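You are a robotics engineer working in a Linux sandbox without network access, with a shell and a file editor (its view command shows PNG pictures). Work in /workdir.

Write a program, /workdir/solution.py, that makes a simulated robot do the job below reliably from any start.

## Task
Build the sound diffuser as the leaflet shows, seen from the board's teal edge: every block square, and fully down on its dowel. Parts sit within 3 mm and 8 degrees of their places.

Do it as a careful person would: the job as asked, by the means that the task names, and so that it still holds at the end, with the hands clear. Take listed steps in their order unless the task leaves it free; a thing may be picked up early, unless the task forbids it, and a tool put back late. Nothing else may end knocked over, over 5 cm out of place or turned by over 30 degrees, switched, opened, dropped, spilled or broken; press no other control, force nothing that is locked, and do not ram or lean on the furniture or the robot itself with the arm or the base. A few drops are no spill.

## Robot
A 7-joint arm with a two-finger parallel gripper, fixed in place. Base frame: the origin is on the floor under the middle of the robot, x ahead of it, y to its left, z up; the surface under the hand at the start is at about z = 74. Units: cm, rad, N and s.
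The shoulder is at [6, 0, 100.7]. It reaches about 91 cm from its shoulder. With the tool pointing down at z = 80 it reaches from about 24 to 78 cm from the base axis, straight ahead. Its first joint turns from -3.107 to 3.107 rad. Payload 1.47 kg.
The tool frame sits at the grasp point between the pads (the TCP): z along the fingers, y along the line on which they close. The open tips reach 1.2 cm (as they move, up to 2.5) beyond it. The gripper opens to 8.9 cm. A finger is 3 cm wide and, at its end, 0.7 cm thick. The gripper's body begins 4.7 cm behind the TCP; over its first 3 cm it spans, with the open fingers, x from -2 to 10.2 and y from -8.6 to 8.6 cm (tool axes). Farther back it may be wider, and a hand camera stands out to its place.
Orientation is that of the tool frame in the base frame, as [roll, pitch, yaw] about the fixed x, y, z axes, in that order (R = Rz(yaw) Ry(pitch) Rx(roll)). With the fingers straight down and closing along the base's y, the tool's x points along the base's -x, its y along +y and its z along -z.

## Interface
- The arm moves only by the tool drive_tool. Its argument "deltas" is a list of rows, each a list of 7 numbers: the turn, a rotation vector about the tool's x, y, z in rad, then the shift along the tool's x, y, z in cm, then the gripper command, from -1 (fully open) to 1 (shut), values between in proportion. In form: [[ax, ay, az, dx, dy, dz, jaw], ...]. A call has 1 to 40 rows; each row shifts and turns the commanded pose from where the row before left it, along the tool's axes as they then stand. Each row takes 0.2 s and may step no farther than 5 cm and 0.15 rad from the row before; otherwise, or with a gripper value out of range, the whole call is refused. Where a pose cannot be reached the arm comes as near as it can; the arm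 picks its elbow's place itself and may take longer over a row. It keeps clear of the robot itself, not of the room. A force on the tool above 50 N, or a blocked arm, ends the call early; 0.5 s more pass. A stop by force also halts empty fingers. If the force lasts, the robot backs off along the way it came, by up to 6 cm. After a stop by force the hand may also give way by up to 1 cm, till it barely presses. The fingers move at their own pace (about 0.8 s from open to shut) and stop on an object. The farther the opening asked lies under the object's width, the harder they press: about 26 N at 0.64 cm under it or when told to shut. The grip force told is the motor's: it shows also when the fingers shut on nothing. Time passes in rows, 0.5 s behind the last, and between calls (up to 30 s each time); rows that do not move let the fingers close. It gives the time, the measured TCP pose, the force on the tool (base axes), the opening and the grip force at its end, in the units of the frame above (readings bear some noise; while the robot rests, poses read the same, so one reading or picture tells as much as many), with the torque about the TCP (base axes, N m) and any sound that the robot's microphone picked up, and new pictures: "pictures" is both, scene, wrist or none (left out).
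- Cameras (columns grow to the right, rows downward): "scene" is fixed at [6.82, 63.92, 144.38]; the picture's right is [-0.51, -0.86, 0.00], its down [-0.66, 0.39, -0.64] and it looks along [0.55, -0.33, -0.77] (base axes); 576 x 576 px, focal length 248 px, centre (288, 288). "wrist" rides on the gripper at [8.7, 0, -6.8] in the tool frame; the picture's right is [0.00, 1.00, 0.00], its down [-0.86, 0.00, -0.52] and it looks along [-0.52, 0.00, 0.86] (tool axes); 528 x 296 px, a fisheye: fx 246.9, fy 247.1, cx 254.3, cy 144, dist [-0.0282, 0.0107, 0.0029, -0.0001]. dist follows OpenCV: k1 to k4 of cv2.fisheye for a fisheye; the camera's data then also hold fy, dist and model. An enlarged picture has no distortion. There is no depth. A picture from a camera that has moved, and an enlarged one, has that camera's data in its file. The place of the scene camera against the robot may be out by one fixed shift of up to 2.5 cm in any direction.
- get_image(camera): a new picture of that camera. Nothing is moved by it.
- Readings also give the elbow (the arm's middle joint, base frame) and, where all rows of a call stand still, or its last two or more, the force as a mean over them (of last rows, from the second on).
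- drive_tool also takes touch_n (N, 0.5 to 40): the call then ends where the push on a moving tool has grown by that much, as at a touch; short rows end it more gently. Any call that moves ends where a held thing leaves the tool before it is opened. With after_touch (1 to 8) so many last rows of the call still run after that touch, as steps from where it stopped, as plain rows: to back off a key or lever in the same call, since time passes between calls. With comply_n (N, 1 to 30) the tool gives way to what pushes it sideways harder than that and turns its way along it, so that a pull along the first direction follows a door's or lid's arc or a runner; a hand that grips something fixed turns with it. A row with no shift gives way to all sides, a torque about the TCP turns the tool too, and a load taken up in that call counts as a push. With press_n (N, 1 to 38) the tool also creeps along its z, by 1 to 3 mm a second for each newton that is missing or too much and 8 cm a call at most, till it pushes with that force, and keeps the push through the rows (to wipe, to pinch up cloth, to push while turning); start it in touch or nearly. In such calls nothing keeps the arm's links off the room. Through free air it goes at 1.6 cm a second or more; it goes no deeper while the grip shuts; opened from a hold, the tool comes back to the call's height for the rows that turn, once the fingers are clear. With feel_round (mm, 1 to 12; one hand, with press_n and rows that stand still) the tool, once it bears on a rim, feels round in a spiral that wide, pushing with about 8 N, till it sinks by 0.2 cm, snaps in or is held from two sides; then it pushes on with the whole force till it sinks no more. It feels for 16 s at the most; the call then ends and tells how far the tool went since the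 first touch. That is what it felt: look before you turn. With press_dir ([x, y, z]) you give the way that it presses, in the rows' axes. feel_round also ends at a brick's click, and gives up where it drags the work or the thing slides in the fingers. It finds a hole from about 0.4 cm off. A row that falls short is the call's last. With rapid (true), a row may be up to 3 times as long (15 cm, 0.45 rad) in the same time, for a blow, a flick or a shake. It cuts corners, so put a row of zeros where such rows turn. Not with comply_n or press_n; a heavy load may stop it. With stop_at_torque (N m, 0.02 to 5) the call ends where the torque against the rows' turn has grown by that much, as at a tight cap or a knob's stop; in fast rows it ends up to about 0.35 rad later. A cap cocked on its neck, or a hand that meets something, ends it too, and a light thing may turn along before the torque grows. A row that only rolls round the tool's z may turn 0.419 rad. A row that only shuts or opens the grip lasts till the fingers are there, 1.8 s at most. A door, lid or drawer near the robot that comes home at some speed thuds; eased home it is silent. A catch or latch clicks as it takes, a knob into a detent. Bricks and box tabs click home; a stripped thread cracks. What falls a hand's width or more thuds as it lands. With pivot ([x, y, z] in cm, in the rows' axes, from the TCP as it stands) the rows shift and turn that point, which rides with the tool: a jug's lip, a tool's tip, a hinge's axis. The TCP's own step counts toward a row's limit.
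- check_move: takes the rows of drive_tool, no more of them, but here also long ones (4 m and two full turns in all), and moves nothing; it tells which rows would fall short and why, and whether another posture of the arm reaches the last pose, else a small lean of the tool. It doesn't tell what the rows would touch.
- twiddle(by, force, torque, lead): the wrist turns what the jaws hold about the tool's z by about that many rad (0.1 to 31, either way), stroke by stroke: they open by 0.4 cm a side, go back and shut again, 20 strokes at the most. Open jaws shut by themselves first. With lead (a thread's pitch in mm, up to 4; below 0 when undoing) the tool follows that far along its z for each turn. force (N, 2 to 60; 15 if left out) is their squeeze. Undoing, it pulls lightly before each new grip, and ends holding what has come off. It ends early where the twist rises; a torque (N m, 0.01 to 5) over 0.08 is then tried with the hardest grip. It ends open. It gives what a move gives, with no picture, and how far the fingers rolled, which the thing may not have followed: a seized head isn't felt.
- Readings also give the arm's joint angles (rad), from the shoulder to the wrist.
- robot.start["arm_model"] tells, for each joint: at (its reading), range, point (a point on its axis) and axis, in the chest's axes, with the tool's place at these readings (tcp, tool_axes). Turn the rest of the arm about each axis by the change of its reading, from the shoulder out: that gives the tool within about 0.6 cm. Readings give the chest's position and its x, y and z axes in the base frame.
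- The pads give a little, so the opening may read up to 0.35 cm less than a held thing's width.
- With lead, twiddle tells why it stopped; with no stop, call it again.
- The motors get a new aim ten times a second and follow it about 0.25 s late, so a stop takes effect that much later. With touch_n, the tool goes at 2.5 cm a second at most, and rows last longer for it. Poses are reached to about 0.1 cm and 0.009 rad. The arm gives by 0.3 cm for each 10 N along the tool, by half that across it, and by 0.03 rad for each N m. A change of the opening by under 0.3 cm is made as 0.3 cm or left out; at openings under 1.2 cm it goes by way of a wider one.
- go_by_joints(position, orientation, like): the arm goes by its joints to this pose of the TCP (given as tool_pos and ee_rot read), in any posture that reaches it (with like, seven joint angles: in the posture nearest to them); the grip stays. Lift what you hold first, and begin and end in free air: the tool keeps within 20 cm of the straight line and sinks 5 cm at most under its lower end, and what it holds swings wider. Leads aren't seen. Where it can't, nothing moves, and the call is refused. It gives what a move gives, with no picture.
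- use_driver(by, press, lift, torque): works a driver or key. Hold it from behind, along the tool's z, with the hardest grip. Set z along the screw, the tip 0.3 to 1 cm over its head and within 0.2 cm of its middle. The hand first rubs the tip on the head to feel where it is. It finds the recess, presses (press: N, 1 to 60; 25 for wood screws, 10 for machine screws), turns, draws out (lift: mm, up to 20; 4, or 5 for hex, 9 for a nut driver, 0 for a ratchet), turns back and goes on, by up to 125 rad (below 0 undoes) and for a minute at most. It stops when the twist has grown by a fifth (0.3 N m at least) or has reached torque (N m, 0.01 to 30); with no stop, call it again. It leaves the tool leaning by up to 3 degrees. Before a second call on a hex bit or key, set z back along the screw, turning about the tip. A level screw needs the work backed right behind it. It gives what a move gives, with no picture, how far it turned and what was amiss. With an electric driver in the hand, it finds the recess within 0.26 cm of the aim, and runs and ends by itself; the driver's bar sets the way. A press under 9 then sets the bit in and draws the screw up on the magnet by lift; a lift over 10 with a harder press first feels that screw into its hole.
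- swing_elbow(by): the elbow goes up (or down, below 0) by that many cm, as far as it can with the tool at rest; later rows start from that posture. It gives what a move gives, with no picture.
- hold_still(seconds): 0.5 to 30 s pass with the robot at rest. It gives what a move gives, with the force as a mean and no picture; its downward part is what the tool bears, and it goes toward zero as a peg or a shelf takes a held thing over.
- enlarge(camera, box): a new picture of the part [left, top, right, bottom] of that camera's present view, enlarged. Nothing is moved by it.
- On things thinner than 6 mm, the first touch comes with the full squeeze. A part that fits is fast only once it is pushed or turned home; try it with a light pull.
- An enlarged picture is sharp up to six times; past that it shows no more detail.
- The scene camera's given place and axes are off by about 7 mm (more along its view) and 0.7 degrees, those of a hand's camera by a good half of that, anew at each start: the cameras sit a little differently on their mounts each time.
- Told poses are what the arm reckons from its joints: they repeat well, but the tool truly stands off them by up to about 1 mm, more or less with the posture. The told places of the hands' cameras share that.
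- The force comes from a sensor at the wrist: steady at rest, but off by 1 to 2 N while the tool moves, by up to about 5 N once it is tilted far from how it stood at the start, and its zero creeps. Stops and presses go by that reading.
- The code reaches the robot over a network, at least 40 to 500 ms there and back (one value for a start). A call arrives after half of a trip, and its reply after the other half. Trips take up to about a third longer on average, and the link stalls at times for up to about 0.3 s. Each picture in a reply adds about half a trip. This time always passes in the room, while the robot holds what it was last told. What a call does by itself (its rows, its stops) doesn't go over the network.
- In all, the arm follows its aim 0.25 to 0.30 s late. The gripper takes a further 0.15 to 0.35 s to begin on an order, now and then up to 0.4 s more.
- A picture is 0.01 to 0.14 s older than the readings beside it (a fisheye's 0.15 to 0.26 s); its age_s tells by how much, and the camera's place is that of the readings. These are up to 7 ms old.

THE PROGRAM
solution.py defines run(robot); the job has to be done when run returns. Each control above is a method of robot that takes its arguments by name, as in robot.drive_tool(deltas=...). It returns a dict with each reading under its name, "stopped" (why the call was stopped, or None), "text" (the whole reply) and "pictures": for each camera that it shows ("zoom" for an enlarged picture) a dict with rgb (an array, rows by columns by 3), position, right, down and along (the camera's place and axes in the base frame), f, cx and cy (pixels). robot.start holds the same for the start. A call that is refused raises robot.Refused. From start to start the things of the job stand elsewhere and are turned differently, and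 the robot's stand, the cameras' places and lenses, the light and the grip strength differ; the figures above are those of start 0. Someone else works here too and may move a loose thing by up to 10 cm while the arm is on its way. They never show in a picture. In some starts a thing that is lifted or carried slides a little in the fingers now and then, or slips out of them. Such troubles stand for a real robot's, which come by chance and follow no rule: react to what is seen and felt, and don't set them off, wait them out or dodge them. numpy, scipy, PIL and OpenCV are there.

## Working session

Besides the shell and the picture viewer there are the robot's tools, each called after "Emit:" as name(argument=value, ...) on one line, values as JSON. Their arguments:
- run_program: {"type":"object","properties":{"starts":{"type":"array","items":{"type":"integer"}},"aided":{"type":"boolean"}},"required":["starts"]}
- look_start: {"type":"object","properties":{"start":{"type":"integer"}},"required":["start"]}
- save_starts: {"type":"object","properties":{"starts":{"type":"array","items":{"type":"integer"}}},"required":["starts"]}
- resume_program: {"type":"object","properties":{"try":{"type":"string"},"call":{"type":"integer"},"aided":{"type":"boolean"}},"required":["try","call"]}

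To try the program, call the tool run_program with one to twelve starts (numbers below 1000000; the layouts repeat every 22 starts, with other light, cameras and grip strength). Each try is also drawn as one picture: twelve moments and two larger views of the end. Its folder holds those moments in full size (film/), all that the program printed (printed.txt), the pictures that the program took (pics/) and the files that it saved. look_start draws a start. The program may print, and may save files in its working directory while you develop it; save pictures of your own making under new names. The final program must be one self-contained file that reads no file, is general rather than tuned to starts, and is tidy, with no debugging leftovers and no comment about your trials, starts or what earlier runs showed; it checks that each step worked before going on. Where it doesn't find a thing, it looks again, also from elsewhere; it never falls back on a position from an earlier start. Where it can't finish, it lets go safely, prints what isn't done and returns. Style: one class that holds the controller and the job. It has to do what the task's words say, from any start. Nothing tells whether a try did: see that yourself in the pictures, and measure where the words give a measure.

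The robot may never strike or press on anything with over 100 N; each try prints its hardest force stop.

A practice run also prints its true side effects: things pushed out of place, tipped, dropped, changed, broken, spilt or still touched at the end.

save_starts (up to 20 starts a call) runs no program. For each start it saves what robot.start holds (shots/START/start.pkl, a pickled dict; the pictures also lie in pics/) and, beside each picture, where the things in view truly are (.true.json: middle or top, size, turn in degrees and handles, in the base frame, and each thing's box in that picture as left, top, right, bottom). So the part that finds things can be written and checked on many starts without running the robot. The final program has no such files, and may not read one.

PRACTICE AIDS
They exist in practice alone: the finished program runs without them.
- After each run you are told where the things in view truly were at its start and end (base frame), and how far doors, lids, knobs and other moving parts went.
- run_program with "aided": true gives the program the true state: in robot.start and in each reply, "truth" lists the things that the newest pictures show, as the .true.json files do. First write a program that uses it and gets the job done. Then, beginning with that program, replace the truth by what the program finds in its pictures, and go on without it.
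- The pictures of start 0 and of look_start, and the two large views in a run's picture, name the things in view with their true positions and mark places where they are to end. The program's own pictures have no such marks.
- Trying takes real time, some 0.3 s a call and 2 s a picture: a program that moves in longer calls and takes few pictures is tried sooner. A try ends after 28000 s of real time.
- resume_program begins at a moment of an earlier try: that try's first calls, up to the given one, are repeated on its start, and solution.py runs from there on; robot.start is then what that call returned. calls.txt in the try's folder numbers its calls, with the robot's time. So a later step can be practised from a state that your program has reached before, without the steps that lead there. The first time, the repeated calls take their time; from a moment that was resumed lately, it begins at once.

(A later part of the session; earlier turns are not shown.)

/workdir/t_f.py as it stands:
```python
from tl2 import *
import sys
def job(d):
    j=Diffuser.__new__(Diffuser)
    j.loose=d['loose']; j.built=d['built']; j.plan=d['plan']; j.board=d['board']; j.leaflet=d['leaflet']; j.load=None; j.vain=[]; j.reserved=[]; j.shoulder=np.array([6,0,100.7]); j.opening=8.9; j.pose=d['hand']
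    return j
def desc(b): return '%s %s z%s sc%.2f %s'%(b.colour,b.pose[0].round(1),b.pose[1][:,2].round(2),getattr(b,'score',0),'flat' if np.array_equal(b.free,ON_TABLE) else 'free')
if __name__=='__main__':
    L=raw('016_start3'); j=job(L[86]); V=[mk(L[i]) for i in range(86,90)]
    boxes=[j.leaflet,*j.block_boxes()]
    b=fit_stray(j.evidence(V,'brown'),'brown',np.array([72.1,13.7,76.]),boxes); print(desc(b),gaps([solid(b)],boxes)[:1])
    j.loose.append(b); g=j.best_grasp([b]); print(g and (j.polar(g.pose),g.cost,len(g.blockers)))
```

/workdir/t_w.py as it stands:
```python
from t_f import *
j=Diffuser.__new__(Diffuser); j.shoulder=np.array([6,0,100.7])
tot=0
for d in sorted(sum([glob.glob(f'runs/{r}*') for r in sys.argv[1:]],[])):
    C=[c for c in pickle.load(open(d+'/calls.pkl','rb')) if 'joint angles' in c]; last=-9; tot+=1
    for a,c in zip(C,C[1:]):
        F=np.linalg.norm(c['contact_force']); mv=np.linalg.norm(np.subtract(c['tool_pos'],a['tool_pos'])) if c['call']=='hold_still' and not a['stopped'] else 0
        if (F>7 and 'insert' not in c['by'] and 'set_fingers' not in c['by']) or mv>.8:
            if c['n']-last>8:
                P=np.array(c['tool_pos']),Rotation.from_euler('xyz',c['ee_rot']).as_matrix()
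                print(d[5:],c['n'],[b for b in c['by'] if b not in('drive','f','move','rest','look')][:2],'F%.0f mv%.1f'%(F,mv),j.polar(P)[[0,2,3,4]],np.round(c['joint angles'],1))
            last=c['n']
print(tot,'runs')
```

Emit:
run_program(starts=[117,123,124,125,126,127,128,129,130,131])

```text
start 117: the program ran to its end; ended at 1211 s after 598 calls; force stops 0; side effects: none; picture: runs/022_start117/film.png
truly, at the start (base frame, cm): medium diffuser block middle [37.2, 42.6, 77.8], turned -60.0 degrees; short diffuser block middle [69.8, 37.3, 75.3], turned -115.0 degrees; tall diffuser block middle [61.9, 27.2, 79.1], turned 84.0 degrees; low diffuser block middle [68.9, -23.7, 76.5], turned -105.0 degrees; medium diffuser block middle [33.4, 21.3, 77.8], turned 129.0 degrees; low diffuser block middle [49.5, -23.8, 76.5], turned 166.0 degrees; tall diffuser block middle [37.4, -24.9, 79.1], turned -45.0 degrees; medium diffuser block middle [36.5, 1.1, 77.8], turned 160.0 degrees; short diffuser block middle [35.4, -32.7, 75.3], turned -175.0 degrees; medium diffuser block middle [59.4, 40.1, 77.8], turned -43.0 degrees; low diffuser block middle [52.0, -32.7, 76.5], turned -72.0 degrees; short diffuser block middle [35.2, 34.9, 75.3], turned -25.0 degrees; tall diffuser block middle [58.8, -17.0, 79.1], turned 32.0 degrees; tall diffuser block middle [73.3, 44.6, 79.1], turned -62.0 degrees; low diffuser block middle [47.7, 44.6, 76.5], turned -71.0 degrees; short diffuser block middle [49.5, 28.7, 75.3], turned 24.0 degrees
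truly, at the end (base frame, cm): medium diffuser block middle [49.0, 10.1, 79.3], turned -90.0 degrees; short diffuser block middle [44.9, 5.9, 76.8], turned -90.0 degrees; tall diffuser block middle [53.2, 10.0, 80.6], turned 90.0 degrees; low diffuser block middle [57.3, 1.7, 78.0], turned -90.0 degrees; medium diffuser block middle [57.3, 14.2, 79.3], turned 90.0 degrees; low diffuser block middle [53.2, 14.2, 78.0], turned -180.0 degrees; tall diffuser block middle [57.3, 5.9, 80.6], turned 0.0 degrees; medium diffuser block middle [53.2, 1.7, 79.3], turned -180.0 degrees; short diffuser block middle [49.0, 1.8, 76.8], turned -90.0 degrees; medium diffuser block middle [57.3, -2.4, 79.3], turned -90.0 degrees; low diffuser block middle [44.9, 10.1, 78.0], turned 0.0 degrees; short diffuser block middle [53.2, -2.4, 76.8], turned -90.0 degrees; tall diffuser block middle [49.0, -2.4, 80.6], turned 90.0 degrees; tall diffuser block middle [44.9, 14.2, 80.6], turned -90.0 degrees; low diffuser block middle [49.0, 5.9, 78.0], turned -90.0 degrees; short diffuser block middle [57.3, 10.1, 76.8], turned 0.0 degrees
Looking again: a block is not where it was.
The diffuser is built.
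built 17 calls 598 pics 113 t 1210.4

start 123: the program ran to its end; ended at 1089 s after 551 calls; force stops 0; side effects: none; picture: runs/022_start123/film.png
truly, at the start (base frame, cm): medium diffuser block middle [38.1, 43.1, 77.8], turned 74.0 degrees; short diffuser block middle [26.4, 63.9, 75.3], turned 135.0 degrees; tall diffuser block middle [28.8, 25.6, 79.1], turned -177.0 degrees; low diffuser block middle [73.5, 7.3, 76.5], turned 100.0 degrees; medium diffuser block middle [19.5, 53.0, 77.8], turned 111.0 degrees; low diffuser block middle [48.0, 7.3, 76.5], turned 82.0 degrees; tall diffuser block middle [85.1, 5.0, 79.1], turned -57.0 degrees; medium diffuser block middle [64.2, -8.4, 77.8], turned 109.0 degrees; short diffuser block middle [63.5, 9.0, 75.3], turned 66.0 degrees; medium diffuser block middle [30.1, 54.0, 77.8], turned 53.0 degrees; low diffuser block middle [56.3, -1.6, 76.5], turned -167.0 degrees; short diffuser block middle [29.0, 38.2, 75.3], turned 123.0 degrees; tall diffuser block middle [81.1, 12.7, 79.1], turned 155.0 degrees; tall diffuser block middle [51.2, 63.5, 79.1], turned 111.0 degrees; low diffuser block middle [46.3, 48.8, 76.5], turned 92.0 degrees; short diffuser block middle [37.8, 16.3, 75.3], turned -95.0 degrees
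truly, at the end (base frame, cm): medium diffuser block middle [63.4, 24.7, 79.3], turned 45.0 degrees; short diffuser block middle [60.5, 21.8, 76.8], turned 45.0 degrees; tall diffuser block middle [57.6, 30.6, 80.6], turned 135.0 degrees; low diffuser block middle [54.6, 15.9, 78.0], turned 135.0 degrees; medium diffuser block middle [48.8, 27.6, 79.3], turned 45.0 degrees; low diffuser block middle [48.8, 33.5, 78.0], turned 135.0 degrees; tall diffuser block middle [57.6, 18.8, 80.6], turned -45.0 degrees; medium diffuser block middle [57.6, 24.7, 79.3], turned 135.0 degrees; short diffuser block middle [54.6, 21.8, 76.8], turned 45.0 degrees; medium diffuser block middle [51.7, 36.4, 79.3], turned 45.0 degrees; low diffuser block middle [60.5, 27.7, 78.0], turned -135.0 degrees; short diffuser block middle [48.8, 21.8, 76.8], turned 135.0 degrees; tall diffuser block middle [51.7, 30.6, 80.6], turned -135.0 degrees; tall diffuser block middle [42.9, 27.6, 80.6], turned 135.0 degrees; low diffuser block middle [51.7, 24.7, 78.0], turned 45.0 degrees; short diffuser block middle [54.6, 33.5, 76.8], turned -45.0 degrees
The diffuser is built.
built 17 calls 551 pics 102 t 1088.9

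start 124: the program ran to its end; ended at 2472 s after 1148 calls; force stops 0; side effects: none; picture: runs/022_start124/film.png
truly, at the start (base frame, cm): medium diffuser block middle [35.1, 79.1, 77.8], turned 130.0 degrees; short diffuser block middle [11.8, 58.2, 75.3], turned 66.0 degrees; tall diffuser block middle [40.6, 57.2, 79.1], turned -130.0 degrees; low diffuser block middle [50.7, 18.5, 76.5], turned 20.0 degrees; medium diffuser block middle [24.1, 48.0, 77.8], turned -140.0 degrees; low diffuser block middle [43.5, 26.0, 76.5], turned -41.0 degrees; tall diffuser block middle [73.6, 21.7, 79.1], turned -35.0 degrees; medium diffuser block middle [74.9, 29.7, 77.8], turned -150.0 degrees; short diffuser block middle [67.5, 35.2, 75.3], turned 168.0 degrees; medium diffuser block middle [35.0, 32.0, 77.8], turned -170.0 degrees; low diffuser block middle [71.0, 3.5, 76.5], turned 83.0 degrees; short diffuser block middle [42.4, 74.1, 75.3], turned 29.0 degrees; tall diffuser block middle [59.1, 20.3, 79.1], turned 11.0 degrees; tall diffuser block middle [27.7, 66.1, 79.1], turned -8.0 degrees; low diffuser block middle [19.7, 69.4, 76.5], turned 98.0 degrees; short diffuser block middle [31.8, 56.3, 75.3], turned 54.0 degrees
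truly, at the end (base frame, cm): medium diffuser block middle [59.8, 42.5, 79.3], turned -135.0 degrees; short diffuser block middle [51.0, 51.2, 76.8], turned 45.0 degrees; tall diffuser block middle [53.9, 36.6, 80.6], turned 135.0 degrees; low diffuser block middle [42.2, 42.5, 78.0], turned 45.0 degrees; medium diffuser block middle [48.1, 54.2, 79.3], turned -45.0 degrees; low diffuser block middle [45.1, 51.3, 78.0], turned 135.0 degrees; tall diffuser block middle [48.1, 48.3, 80.6], turned -45.0 degrees; medium diffuser block middle [45.1, 45.4, 79.3], turned -135.0 degrees; short diffuser block middle [56.9, 39.5, 76.8], turned -45.0 degrees; medium diffuser block middle [54.0, 42.5, 79.3], turned -45.0 degrees; low diffuser block middle [56.9, 45.4, 78.0], turned 135.0 degrees; short diffuser block middle [45.1, 39.5, 76.8], turned -45.0 degrees; tall diffuser block middle [54.0, 48.3, 80.6], turned 45.0 degrees; tall diffuser block middle [39.3, 45.4, 80.6], turned -45.0 degrees; low diffuser block middle [48.1, 42.5, 78.0], turned -45.0 degrees; short diffuser block middle [51.0, 39.5, 76.8], turned 45.0 degrees
Looking again: a block slipped out of the fingers.
Looking again: a block slipped out of the fingers.
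Looking again: a block is not where it was.
Looking again: a block slipped out of the fingers.
Looking again: a block slipped out of the fingers.
Looking again: a block slipped out of the fingers.
Looking again: a block slipped out of the fingers.
Looking again: a block slipped out of the fingers.
The diffuser is built.
built 17 calls 1148 pics 272 t 2471.3

start 125: the program ran to its end; ended at 1129 s after 594 calls; force stops 0; side effects: none; picture: runs/022_start125/film.png
truly, at the start (base frame, cm): medium diffuser block middle [23.3, 30.9, 77.8], turned 119.0 degrees; short diffuser block middle [18.1, 69.4, 75.3], turned -7.0 degrees; tall diffuser block middle [25.9, 64.3, 79.1], turned -69.0 degrees; low diffuser block middle [50.0, 8.1, 76.5], turned -57.0 degrees; medium diffuser block middle [51.3, 47.6, 77.8], turned 45.0 degrees; low diffuser block middle [51.1, 25.0, 76.5], turned -31.0 degrees; tall diffuser block middle [72.8, 21.1, 79.1], turned -82.0 degrees; medium diffuser block middle [44.1, 18.6, 77.8], turned 149.0 degrees; short diffuser block middle [53.4, 16.5, 75.3], turned 76.0 degrees; medium diffuser block middle [2.1, 51.9, 77.8], turned 34.0 degrees; low diffuser block middle [69.4, 29.6, 76.5], turned 158.0 degrees; short diffuser block middle [46.6, 53.0, 75.3], turned 110.0 degrees; tall diffuser block middle [60.6, 13.6, 79.1], turned 157.0 degrees; tall diffuser block middle [27.3, 77.2, 79.1], turned 0.0 degrees; low diffuser block middle [17.0, 39.0, 76.5], turned -165.0 degrees; short diffuser block middle [28.5, 55.1, 75.3], turned 49.0 degrees
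truly, at the end (base frame, cm): medium diffuser block middle [43.4, 38.9, 79.3], turned 135.0 degrees; short diffuser block middle [40.5, 47.7, 76.8], turned -135.0 degrees; tall diffuser block middle [43.4, 33.0, 80.6], turned -135.0 degrees; low diffuser block middle [40.5, 30.0, 78.0], turned 45.0 degrees; medium diffuser block middle [37.5, 50.6, 79.3], turned 45.0 degrees; low diffuser block middle [34.6, 47.7, 78.0], turned -45.0 degrees; tall diffuser block middle [43.4, 44.7, 80.6], turned -45.0 degrees; medium diffuser block middle [34.6, 41.8, 79.3], turned -135.0 degrees; short diffuser block middle [34.6, 35.9, 76.8], turned -45.0 degrees; medium diffuser block middle [49.3, 38.9, 79.3], turned -45.0 degrees; low diffuser block middle [31.7, 38.9, 78.0], turned 135.0 degrees; short diffuser block middle [40.5, 35.9, 76.8], turned 45.0 degrees; tall diffuser block middle [37.5, 44.7, 80.6], turned -135.0 degrees; tall diffuser block middle [28.8, 41.8, 80.6], turned -45.0 degrees; low diffuser block middle [37.5, 38.9, 78.0], turned 135.0 degrees; short diffuser block middle [46.4, 35.9, 76.8], turned 135.0 degrees
Looking again: a block slipped out of the fingers.
The diffuser is built.
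built 17 calls 594 pics 115 t 1128.5

start 126: the program ran to its end; ended at 1656 s after 904 calls; force stops 0; side effects: none; picture: runs/022_start126/film.png
truly, at the start (base frame, cm): medium diffuser block middle [81.8, 33.8, 77.8], turned -91.0 degrees; short diffuser block middle [43.8, 7.1, 75.3], turned 108.0 degrees; tall diffuser block middle [54.0, 12.4, 79.1], turned -122.0 degrees; low diffuser block middle [48.6, -46.4, 76.5], turned -30.0 degrees; medium diffuser block middle [42.1, 18.8, 77.8], turned 83.0 degrees; low diffuser block middle [58.5, -28.0, 76.5], turned -148.0 degrees; tall diffuser block middle [46.7, -36.2, 79.1], turned 9.0 degrees; medium diffuser block middle [76.8, -10.0, 77.8], turned 18.0 degrees; short diffuser block middle [69.7, -30.3, 75.3], turned 61.0 degrees; medium diffuser block middle [46.5, 27.2, 77.8], turned -85.0 degrees; low diffuser block middle [41.2, -14.0, 76.5], turned 179.0 degrees; short diffuser block middle [75.7, 24.4, 75.3], turned 98.0 degrees; tall diffuser block middle [43.8, -28.6, 79.1], turned 80.0 degrees; tall diffuser block middle [58.3, 25.4, 79.1], turned -176.0 degrees; low diffuser block middle [46.7, -5.9, 76.5], turned -164.0 degrees; short diffuser block middle [65.2, 29.8, 75.3], turned -135.0 degrees
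truly, at the end (base frame, cm): medium diffuser block middle [59.0, -5.0, 79.3], turned -90.0 degrees; short diffuser block middle [63.2, -17.4, 76.8], turned 179.0 degrees; tall diffuser block middle [54.9, -0.8, 80.6], turned 90.0 degrees; low diffuser block middle [67.3, -13.3, 78.0], turned 0.0 degrees; medium diffuser block middle [67.3, -17.4, 79.3], turned 90.0 degrees; low diffuser block middle [59.0, -9.1, 78.0], turned -90.0 degrees; tall diffuser block middle [63.2, -5.0, 80.6], turned 90.0 degrees; medium diffuser block middle [63.2, -13.3, 79.3], turned 90.0 degrees; short diffuser block middle [67.3, -4.9, 76.8], turned 90.0 degrees; medium diffuser block middle [67.3, -0.8, 79.3], turned -90.0 degrees; low diffuser block middle [63.2, -0.8, 78.0], turned -179.0 degrees; short diffuser block middle [59.0, -13.3, 76.8], turned 180.0 degrees; tall diffuser block middle [59.0, -17.4, 80.6], turned 90.0 degrees; tall diffuser block middle [67.3, -9.1, 80.6], turned 180.0 degrees; low diffuser block middle [54.9, -4.9, 78.0], turned 180.0 degrees; short diffuser block middle [54.9, -9.1, 76.8], turned -90.0 degrees
Looking again: a block slipped out of the fingers.
Looking again: a block is not where it was.
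Looking again: a block slipped out of the fingers.
Looking again: a block slipped out of the fingers.
The diffuser is built.
built 17 calls 904 pics 192 t 1655.9

start 127: the program ran to its end; ended at 942 s after 527 calls; force stops 0; side effects: none; picture: runs/022_start127/film.png
truly, at the start (base frame, cm): medium diffuser block middle [18.8, 48.7, 77.8], turned -139.0 degrees; short diffuser block middle [9.6, 62.2, 75.3], turned 19.0 degrees; tall diffuser block middle [27.5, 50.5, 79.1], turned 116.0 degrees; low diffuser block middle [50.8, 1.9, 76.5], turned 100.0 degrees; medium diffuser block middle [23.6, 42.6, 77.8], turned 160.0 degrees; low diffuser block middle [65.5, -0.1, 76.5], turned -9.0 degrees; tall diffuser block middle [63.5, 11.2, 79.1], turned 73.0 degrees; medium diffuser block middle [58.5, 25.1, 77.8], turned -37.0 degrees; short diffuser block middle [69.8, 22.7, 75.3], turned 63.0 degrees; medium diffuser block middle [2.8, 56.4, 77.8], turned -76.0 degrees; low diffuser block middle [46.0, 11.7, 76.5], turned -138.0 degrees; short diffuser block middle [50.7, 50.6, 75.3], turned 132.0 degrees; tall diffuser block middle [72.0, 14.1, 79.1], turned -126.0 degrees; tall diffuser block middle [28.6, 61.7, 79.1], turned 116.0 degrees; low diffuser block middle [27.5, 75.4, 76.5], turned -133.0 degrees; short diffuser block middle [44.2, 54.8, 75.3], turned -77.0 degrees
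truly, at the end (base frame, cm): medium diffuser block middle [38.1, 38.3, 79.3], turned -135.0 degrees; short diffuser block middle [44.0, 44.2, 76.8], turned 45.0 degrees; tall diffuser block middle [41.0, 41.2, 80.6], turned 135.0 degrees; low diffuser block middle [49.8, 38.3, 78.0], turned 135.0 degrees; medium diffuser block middle [46.9, 35.4, 79.3], turned 135.0 degrees; low diffuser block middle [35.2, 35.4, 78.0], turned 135.0 degrees; tall diffuser block middle [46.9, 41.2, 80.6], turned 135.0 degrees; medium diffuser block middle [52.8, 35.4, 79.3], turned -45.0 degrees; short diffuser block middle [49.8, 32.4, 76.8], turned 45.0 degrees; medium diffuser block middle [41.0, 47.1, 79.3], turned -135.0 degrees; low diffuser block middle [38.1, 44.2, 78.0], turned -135.0 degrees; short diffuser block middle [44.0, 32.5, 76.8], turned 45.0 degrees; tall diffuser block middle [46.9, 29.5, 80.6], turned -135.0 degrees; tall diffuser block middle [32.2, 38.3, 80.6], turned 45.0 degrees; low diffuser block middle [44.0, 26.6, 78.0], turned -135.0 degrees; short diffuser block middle [38.1, 32.4, 76.8], turned 135.0 degrees
The diffuser is built.
built 17 calls 527 pics 96 t 941.6

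start 128: the program ran to its end; ended at 1357 s after 719 calls; force stops 0; side effects: none; picture: runs/022_start128/film.png
truly, at the start (base frame, cm): medium diffuser block middle [18.5, 41.1, 77.8], turned 174.0 degrees; short diffuser block middle [18.9, 53.9, 75.3], turned -97.0 degrees; tall diffuser block middle [26.1, 49.1, 79.1], turned -43.0 degrees; low diffuser block middle [42.8, 23.3, 76.5], turned -57.0 degrees; medium diffuser block middle [34.5, 50.3, 77.8], turned 20.0 degrees; low diffuser block middle [74.9, -0.3, 76.5], turned -14.0 degrees; tall diffuser block middle [64.8, 1.5, 79.1], turned 31.0 degrees; medium diffuser block middle [83.1, 23.9, 77.8], turned -104.0 degrees; short diffuser block middle [67.9, 28.2, 75.3], turned -14.0 degrees; medium diffuser block middle [35.6, 58.5, 77.8], turned 34.0 degrees; low diffuser block middle [44.7, 15.1, 76.5], turned 107.0 degrees; short diffuser block middle [23.1, 60.2, 75.3], turned 46.0 degrees; tall diffuser block middle [69.2, 8.6, 79.1], turned -31.0 degrees; tall diffuser block middle [11.4, 59.9, 79.1], turned 44.0 degrees; low diffuser block middle [25.6, 68.5, 76.5], turned -146.0 degrees; short diffuser block middle [9.6, 50.8, 75.3], turned -140.0 degrees
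truly, at the end (base frame, cm): medium diffuser block middle [48.1, 47.0, 79.3], turned 135.0 degrees; short diffuser block middle [45.2, 32.3, 76.8], turned 135.0 degrees; tall diffuser block middle [54.0, 41.1, 80.6], turned -45.0 degrees; low diffuser block middle [42.3, 35.3, 78.0], turned -45.0 degrees; medium diffuser block middle [54.0, 35.3, 79.3], turned 45.0 degrees; low diffuser block middle [57.0, 38.2, 78.0], turned 46.0 degrees; tall diffuser block middle [48.1, 41.2, 80.6], turned 45.0 degrees; medium diffuser block middle [45.2, 38.2, 79.3], turned -44.0 degrees; short diffuser block middle [56.9, 32.4, 76.8], turned 45.0 degrees; medium diffuser block middle [59.9, 35.3, 79.3], turned -45.0 degrees; low diffuser block middle [51.1, 26.5, 78.0], turned 135.0 degrees; short diffuser block middle [51.1, 44.1, 76.8], turned 45.0 degrees; tall diffuser block middle [54.0, 29.4, 80.6], turned 45.0 degrees; tall diffuser block middle [39.3, 38.2, 80.6], turned 46.0 degrees; low diffuser block middle [48.1, 35.3, 78.0], turned -135.0 degrees; short diffuser block middle [51.1, 32.4, 76.8], turned -135.0 degrees
Looking again: a block slipped out of the fingers.
Looking again: a block slipped out of the fingers.
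Looking again: a block slipped out of the fingers.
The diffuser is built.
built 17 calls 719 pics 154 t 1357.3

start 129: the program ran to its end; ended at 1264 s after 688 calls; force stops 0; side effects: none; picture: runs/022_start129/film.png
truly, at the start (base frame, cm): medium diffuser block middle [21.6, 73.4, 77.8], turned -145.0 degrees; short diffuser block middle [10.0, 62.6, 75.3], turned -110.0 degrees; tall diffuser block middle [24.5, 59.5, 79.1], turned -34.0 degrees; low diffuser block middle [55.3, 14.6, 76.5], turned -116.0 degrees; medium diffuser block middle [23.8, 36.5, 77.8], turned -59.0 degrees; low diffuser block middle [65.8, 33.0, 76.5], turned 101.0 degrees; tall diffuser block middle [65.5, 16.3, 79.1], turned 127.0 degrees; medium diffuser block middle [74.7, 8.9, 77.8], turned -30.0 degrees; short diffuser block middle [57.8, 23.8, 75.3], turned 170.0 degrees; medium diffuser block middle [17.1, 42.6, 77.8], turned -103.0 degrees; low diffuser block middle [60.9, 45.3, 76.5], turned 171.0 degrees; short diffuser block middle [28.0, 49.3, 75.3], turned 98.0 degrees; tall diffuser block middle [76.6, 21.6, 79.1], turned 109.0 degrees; tall diffuser block middle [32.3, 64.6, 79.1], turned -78.0 degrees; low diffuser block middle [25.8, 81.1, 76.5], turned -98.0 degrees; short diffuser block middle [41.7, 22.8, 75.3], turned 167.0 degrees
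truly, at the end (base frame, cm): medium diffuser block middle [41.6, 41.9, 79.3], turned -135.0 degrees; short diffuser block middle [47.5, 47.8, 76.8], turned -135.0 degrees; tall diffuser block middle [50.4, 44.8, 80.6], turned -45.0 degrees; low diffuser block middle [44.5, 39.0, 78.0], turned -135.0 degrees; medium diffuser block middle [56.2, 39.0, 79.3], turned -45.0 degrees; low diffuser block middle [53.3, 41.9, 78.0], turned 135.0 degrees; tall diffuser block middle [44.5, 44.8, 80.6], turned 135.0 degrees; medium diffuser block middle [50.4, 39.0, 79.3], turned 45.0 degrees; short diffuser block middle [53.3, 36.0, 76.8], turned 135.0 degrees; medium diffuser block middle [44.5, 50.7, 79.3], turned -135.0 degrees; low diffuser block middle [38.6, 39.0, 78.0], turned -135.0 degrees; short diffuser block middle [47.4, 36.1, 76.8], turned -135.0 degrees; tall diffuser block middle [35.7, 41.9, 80.6], turned 135.0 degrees; tall diffuser block middle [50.4, 33.1, 80.6], turned -135.0 degrees; low diffuser block middle [47.5, 30.1, 78.0], turned -135.0 degrees; short diffuser block middle [41.6, 36.0, 76.8], turned 133.0 degrees
Looking again: a block slipped out of the fingers.
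Looking again: a block slipped out of the fingers.
The diffuser is built.
built 17 calls 688 pics 141 t 1263.5

start 130: the program ran to its end; ended at 1043 s after 523 calls; force stops 0; side effects: none; picture: runs/022_start130/film.png
truly, at the start (base frame, cm): medium diffuser block middle [16.2, 49.8, 77.8], turned 9.0 degrees; short diffuser block middle [33.2, 61.3, 75.3], turned -74.0 degrees; tall diffuser block middle [56.0, 50.1, 79.1], turned -9.0 degrees; low diffuser block middle [54.5, 21.1, 76.5], turned 166.0 degrees; medium diffuser block middle [7.8, 52.8, 77.8], turned -150.0 degrees; low diffuser block middle [34.4, 22.9, 76.5], turned -140.0 degrees; tall diffuser block middle [66.6, 9.4, 79.1], turned -143.0 degrees; medium diffuser block middle [67.8, 37.2, 77.8], turned 63.0 degrees; short diffuser block middle [52.9, 11.6, 75.3], turned -58.0 degrees; medium diffuser block middle [25.7, 50.8, 77.8], turned 12.0 degrees; low diffuser block middle [72.6, 27.6, 76.5], turned -62.0 degrees; short diffuser block middle [36.8, 29.9, 75.3], turned 120.0 degrees; tall diffuser block middle [63.0, 28.7, 79.1], turned -170.0 degrees; tall diffuser block middle [36.2, 77.9, 79.1], turned 167.0 degrees; low diffuser block middle [13.1, 71.3, 76.5], turned 122.0 degrees; short diffuser block middle [26.2, 71.4, 75.3], turned -64.0 degrees
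truly, at the end (base frame, cm): medium diffuser block middle [56.3, 38.9, 79.3], turned -45.0 degrees; short diffuser block middle [53.4, 36.0, 76.8], turned -135.0 degrees; tall diffuser block middle [50.5, 33.0, 80.6], turned -44.0 degrees; low diffuser block middle [41.7, 47.7, 78.0], turned -135.0 degrees; medium diffuser block middle [44.6, 50.6, 79.3], turned 136.0 degrees; low diffuser block middle [53.4, 41.8, 78.0], turned -135.0 degrees; tall diffuser block middle [44.6, 44.7, 80.6], turned -135.0 degrees; medium diffuser block middle [41.7, 41.8, 79.3], turned 45.0 degrees; short diffuser block middle [47.5, 47.7, 76.8], turned 45.0 degrees; medium diffuser block middle [50.5, 38.9, 79.3], turned -45.0 degrees; low diffuser block middle [47.5, 30.1, 78.0], turned -45.0 degrees; short diffuser block middle [47.5, 36.0, 76.8], turned 136.0 degrees; tall diffuser block middle [50.5, 44.8, 80.6], turned -135.0 degrees; tall diffuser block middle [35.8, 41.8, 80.6], turned 135.0 degrees; low diffuser block middle [44.6, 38.9, 78.0], turned 45.0 degrees; short diffuser block middle [41.7, 35.9, 76.8], turned -135.0 degrees
The diffuser is built.
built 17 calls 523 pics 99 t 1043.3

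start 131: the program ran to its end; ended at 1468 s after 686 calls; force stops 0; side effects: none; picture: runs/022_start131/film.png
truly, at the start (base frame, cm): medium diffuser block middle [7.4, 71.7, 77.8], turned 79.0 degrees; short diffuser block middle [23.0, 65.4, 75.3], turned 62.0 degrees; tall diffuser block middle [32.5, 73.5, 79.1], turned -74.0 degrees; low diffuser block middle [48.3, 19.1, 76.5], turned -147.0 degrees; medium diffuser block middle [25.2, 53.9, 77.8], turned 25.0 degrees; low diffuser block middle [63.5, 36.4, 76.5], turned 162.0 degrees; tall diffuser block middle [73.4, 11.0, 79.1], turned -71.0 degrees; medium diffuser block middle [58.9, 17.3, 77.8], turned -171.0 degrees; short diffuser block middle [31.3, 22.7, 75.3], turned -18.0 degrees; medium diffuser block middle [6.1, 60.6, 77.8], turned -64.0 degrees; low diffuser block middle [38.7, 20.1, 76.5], turned 48.0 degrees; short diffuser block middle [29.2, 60.1, 75.3], turned -62.0 degrees; tall diffuser block middle [56.3, 0.6, 79.1], turned -1.0 degrees; tall diffuser block middle [14.1, 41.8, 79.1], turned 43.0 degrees; low diffuser block middle [15.3, 52.4, 76.5], turned -164.0 degrees; short diffuser block middle [22.6, 32.6, 75.3], turned -73.0 degrees
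truly, at the end (base frame, cm): medium diffuser block middle [34.6, 41.8, 79.3], turned 45.0 degrees; short diffuser block middle [40.5, 35.9, 76.8], turned -45.0 degrees; tall diffuser block middle [28.7, 41.8, 80.6], turned -135.0 degrees; low diffuser block middle [46.4, 41.8, 78.0], turned -135.0 degrees; medium diffuser block middle [43.4, 38.8, 79.3], turned 45.0 degrees; low diffuser block middle [37.6, 38.9, 78.0], turned -135.0 degrees; tall diffuser block middle [37.5, 44.7, 80.6], turned -45.0 degrees; medium diffuser block middle [37.5, 50.6, 79.3], turned -135.0 degrees; short diffuser block middle [46.3, 35.9, 76.8], turned 47.0 degrees; medium diffuser block middle [49.3, 38.9, 79.3], turned -135.0 degrees; low diffuser block middle [34.6, 47.7, 78.0], turned 45.0 degrees; short diffuser block middle [34.6, 35.9, 76.8], turned -45.0 degrees; tall diffuser block middle [43.4, 44.7, 80.6], turned 45.0 degrees; tall diffuser block middle [43.4, 33.0, 80.6], turned 45.0 degrees; low diffuser block middle [31.7, 38.9, 78.0], turned -135.0 degrees; short diffuser block middle [40.5, 47.7, 76.8], turned -45.0 degrees
Looking again: a block slipped out of the fingers.
Looking again: a block slipped out of the fingers.
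The diffuser is built.
built 17 calls 686 pics 139 t 1467.5
```

```bash
cd /workdir && export OMP_NUM_THREADS=1 && python3 t_w.py 021 022 && python3 t_j.py 021 022 | head -5 && grep -h -E "insert False|measure_load False|inspect False|find_stray [a-z]+ None|choose [0-9] .* c1[0-9][0-9]" runs/022*/trace.txt runs/021*/trace.txt -H | cut -c6-170
```

```text
18 runs
0.102 022_124 345 park 0.02 [55.9, 90.6, 0.0, 0.6] [0.12, 0.08, 2.37, -0.05, 0.06]
0.108 022_124 324 look_round 0.02 [50.4, 95.9, 0.0, 1.0] [-0.1, 0.56, 2.72, -0.18, -0.45]
0.11 022_124 732 look_round 0.02 [50.4, 96.0, 0.0, 0.9] [-0.1, 0.46, 2.72, -0.2, -0.45]
0.112 022_124 929 look_round 0.02 [50.4, 96.0, 0.0, 0.9] [-0.1, 0.4, 2.72, -0.15, -0.44]
0.115 022_124 146 look_round 0.03 [50.3, 96.0, 0.0, 0.9] [-0.1, 0.14, 2.73, -0.08, -0.43]
022_start124/trace.txt:828 t1810 choose 2 brown [19.6 50.8 76. ] z[0.26 0.97 0.  ] sc0.00 flat [52.54  1.31 77.39  0.   -0.  ] o6.2 c173 1s
021_start116/trace.txt:908 t1824 choose 2 tan [32.1 37.8 79.1] z[ 0. -0. -1.] sc0.00 flat [47.25  0.97 83.98  0.01 -0.52] o6.2 c176 1s
021_start119/trace.txt:273 t575 measure_load False [-0.47  0.    1.36] 51.4
021_start120/trace.txt:532 t939 insert False
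021_start121/trace.txt:566 t1078 insert False
```

```bash
cd /workdir && ./tr.sh 022_start124 | grep -v -E "unfold|short|comply" | cut -c1-150 | head -70
```

```text
== 022_start124
101 t207 LOST [56.94 39.46 82.01] [8.37 2.17 6.56] ['drive', 'drive', 'move', 'carry', 'carry', 'set_on'] 
141 t284 find_stray blue blue [57.9 38.8 77.5] z[0.32 -0.33 0.89] sc0.97 free 28s 
156 t315 choose 2 blue [57.9 38.8 77.5] z[0.32 -0.33 0.89] sc0.97 free [64.81 0.64 79.37 1.71 0.] o6.2 c26 1s 
159 t323 approach False blue [58. 38.8 77.4] z[0.32 -0.33 0.89] sc0.97 free [0.01 0.56] 
160 t326 choose 0 blue [58. 38.8 77.4] z[0.32 -0.33 0.89] sc0.97 free [64.92 0.63 79.65 1.71 0.45] o6.2 c4 1s 
171 t348 measure_load True [-0.52 0. 1.02] -1.7 
215 t445 LOST [40.62 72.52 83.65] [-26.57 13.83 8.23] ['drive', 'drive', 'move', 'carry', 'carry', 'park'] 
258 t538 find_stray blue blue [45.2 75.2 75.3] z[0. 0. 1.] sc0.97 flat 35s 
319 t667 find_stray blue blue [50.4 70.9 75.3] z[0. 0. 1.] sc0.97 flat 27s 
346 t730 measure_load True [-0.5 -0. 0.77] 42.1 
349 t740 stop {'touch_n': 5} foot [-35.6 -17.89 -1.13] F [0.8, -0.5, -0.3] [0.11, 0.08, 0.1] ['stopped in row 5: touch; the commanded pose now lies on
538 t1155 LOST [40.13 34.88 86.27] [-0.35 -13.06 10.77] ['rest', 'drive', 'drive', 'move', 'carry', 'carry'] 
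578 t1232 find_stray brown brown [37.9 26.1 76.] z[0.14 -0.99 0.] sc0.91 flat 31s 
602 t1284 LOST [74.13 29.25 90.11] [27.65 7. 14.67] ['drive', 'drive', 'move', 'carry', 'carry', 'park'] 
642 t1366 find_stray brown brown [81.8 31.8 76.] z[0.93 0.36 0.] sc0.92 flat 30s 
668 t1426 measure_load True [-2.46 -0. 0.15] 43.0 
684 t1468 LOST [24.64 59.24 84.7] [-28.54 -6.81 9.22] ['drive', 'drive', 'move', 'carry', 'carry', 'set_on'] 
727 t1556 find_stray brown brown [21.8 59.2 77.8] z[0. 0. 1.] sc0.95 flat 33s 
765 t1643 choose 2 brown [37.9 26.1 76.] z[0.15 -0.99 0.] sc0.91 flat [41.22 0.69 77.39 1.03 0.] o6.2 c23 1s 
768 t1649 approach False brown [37.9 26.1 76.] z[0.14 -0.99 0.] sc0.91 flat [0.63 0.24] 
769 t1651 choose 1 brown [37.9 26.1 76.] z[0.14 -0.99 0.] sc0.91 flat [40.86 0.67 77.82 -2.1 -0.52] o6.2 c14 1s 
781 t1685 measure_load True [0.35 -0. -1.91] 60.4 
810 t1757 inspect True (3, 2) [-0.02 -0.14 0.19] 0.1 0.60 0.60 
810 t1757 choose 2 brown [81.8 31.8 76.] z[0.94 0.35 0.] sc0.92 flat [81.64 0.4 77.8 -0.04 0.45] o6.2 c25 0s 
818 t1776 free_spot brown [19.6 50.8 76.] z[0.26 0.97 0.] sc0.00 flat 2s 
823 t1795 measure_load True [-0.33 -0. -1.87] 64.2 
826 t1806 stop {'touch_n': 5} foot [-24.14 -19.59 0.46] F [0.3, -0.4, -0.1] [0.14, 0.06, 0.04] ['stopped in row 8: touch; the commanded pose now lies 
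828 t1810 choose 2 brown [19.6 50.8 76.] z[0.26 0.97 0.] sc0.00 flat [52.54 1.31 77.39 0. -0.] o6.2 c173 1s 
831 t1814 approach False brown [19.6 50.8 76.] z[0.27 0.96 0.] sc0.00 flat [-0.01 0.24] 
832 t1817 choose 1 brown [19.6 50.8 76.] z[0.27 0.96 0.] sc0.00 flat [51.81 1.31 77.82 -0.01 -0.52] o6.2 c16 1s 
843 t1841 measure_load True [1.57 0. -2.62] 60.4 
881 t1920 LOST [59.22 25.79 86.56] [19.65 -5.98 11.08] ['drive', 'drive', 'move', 'carry', 'carry', 'set_on'] 
924 t2001 find_stray tan tan [58.9 22.2 79.1] z[0. 0. 1.] sc0.97 flat 31s 
971 t2101 LOST [33.07 62.69 93.79] [-24.94 1.58 18.33] ['drive', 'drive', 'move', 'carry', 'carry', 'set_on'] 
1014 t2190 find_stray tan tan [31.3 57.2 76.] z[-0.33 -0.94 0.] sc0.99 flat 31s 
1048 t2267 stop {'touch_n': 10} foot [-4.18 2.13 0.26] F [0.2, -0.2, 0.6] [-0.02, 0.11, -0.01] ['stopped in row 13: touch; the commanded pose now lies
1083 t2336 choose 2 tan [31.3 57.2 76.] z[-0.33 -0.94 0.] sc0.99 flat [62.56 1.15 77.39 0.08 0.] o6.2 c23 0s 
1089 t2348 approach False tan [31.3 57.2 76.] z[-0.33 -0.94 0.] sc0.99 flat [0.55 0.29] 
1090 t2352 choose 1 tan [31.3 57.2 76.] z[-0.33 -0.94 0.] sc0.99 flat [61.44 1.15 77.49 0.08 1.05] o6.2 c14 0s 
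1101 t2377 measure_load True [-0.72 0. -3.36] -30.0 
```

```bash
cd /workdir && grep -B7 -A10 "insert False" runs/021_start120/trace.txt | cut -c1-190; echo; grep -B7 -A10 "insert False" runs/021_start121/trace.txt | cut -c1-190
```

```text
517 t909 inspect True (4, 3) [-0.24 -0.27  0.38] 0.3 0.96 0.96
517 t909 choose 0 brown [33.9 19.  77.8] z[0. 0. 1.] sc0.84 flat [33.71  0.6  82.01  0.61  0.  ] o6.2 c0 0s
525 t923 pick w 4.0
526 t929 carry 11.1
528 t930 measure_load True [-0.01  0.    0.37] -10.3
528 t930 follow_board [ 0.29 -0.41] -0.02
532 t939 stop {'touch_n': 5} foot [4.23 2.08 2.26] F [0.2, 0.5, 0.2] [-0.02, 0.04, 0.01] ['stopped in row 22: touch; the commanded pose now lies on the']
532 t939 insert False
533 t944 carry 11.3
535 t945 measure_load True [0.02 0.   0.44] -0.5
535 t945 follow_board [0.2  0.09] -0.04
545 t963 stop {'touch_n': 10} foot [4.18 2.12 0.  ] F [-0.1, 0.0, 0.2] [0.03, -0.01, 0.0] ['stopped in row 12: touch; the commanded pose now lies on the']
546 t965 stop {'press_n': 12, 'comply_n': 2} foot [ 4.17  2.17 -0.02] F [-2.3, -1.2, 11.2] [0.09, 0.24, 0.05] []
546 t965 insert True
548 t968 short [-0.11 -0.03 -0.6 ] [48.51  0.25 89.06  1.32 -0.  ] [0.517, 0.152, -0.278, 2.091, 0.054, 0.916, -1.36]
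550 t970 follow_board [-0.02  0.16] -0.03
550 t970 inspect True (3, 2) [-0.02 -0.22 -0.08] 0.5 0.94 0.94
550 t970 choose 0 brown [57.3 -3.4 77.8] z[0. 0. 1.] sc0.88 flat [51.36 -0.07 82.01  0.72  0.  ] o6.2 c0 0s

551 t1047 inspect True (1, 2) [-0.03  0.18  0.6 ] 0.4 0.94 0.94
551 t1047 choose 0 tan [28.1 28.4 79.1] z[0. 0. 1.] sc0.92 flat [35.98  0.91 84.55  0.7   0.  ] o6.2 c0 0s
559 t1060 pick w 4.0
560 t1067 carry 11.2
562 t1069 measure_load True [-0.07 -0.    0.55] -0.8
562 t1069 follow_board [-0.21  0.03] -0.03
566 t1078 stop {'touch_n': 5} foot [ 8.31 -1.94  2.25] F [-0.7, -1.0, -0.9] [0.14, -0.1, -0.02] ['stopped in row 21: touch; the commanded pose now lies on the']
566 t1078 insert False
567 t1080 carry 11.5
569 t1081 measure_load True [-0.07 -0.    0.55] -0.8
569 t1081 follow_board [-0.08 -0.  ] -0.04
581 t1104 stop {'press_n': 12, 'comply_n': 2} foot [ 8.31 -2.1  -0.21] F [-3.7, -2.1, 11.8] [0.12, 0.09, 0.06] []
581 t1104 insert True
583 t1108 short [-0.06 -0.02 -0.67] [53.04  0.44 89.04  0.36 -0.01] [0.499, 0.288, -0.065, 1.901, 0.017, 0.965, -0.368]
585 t1109 follow_board [ 0.04 -0.71] -0.07
585 t1109 inspect True (4, 1) [ 0.22 -0.96 -1.01] 1.1 0.84 0.84
585 t1109 choose 1 tan [84.4  1.5 79.1] z[0. 0. 1.] sc0.92 flat [78.07  0.02 84.89 -0.37  0.3 ] o6.2 c13 0s
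593 t1123 pick w 4.0
```

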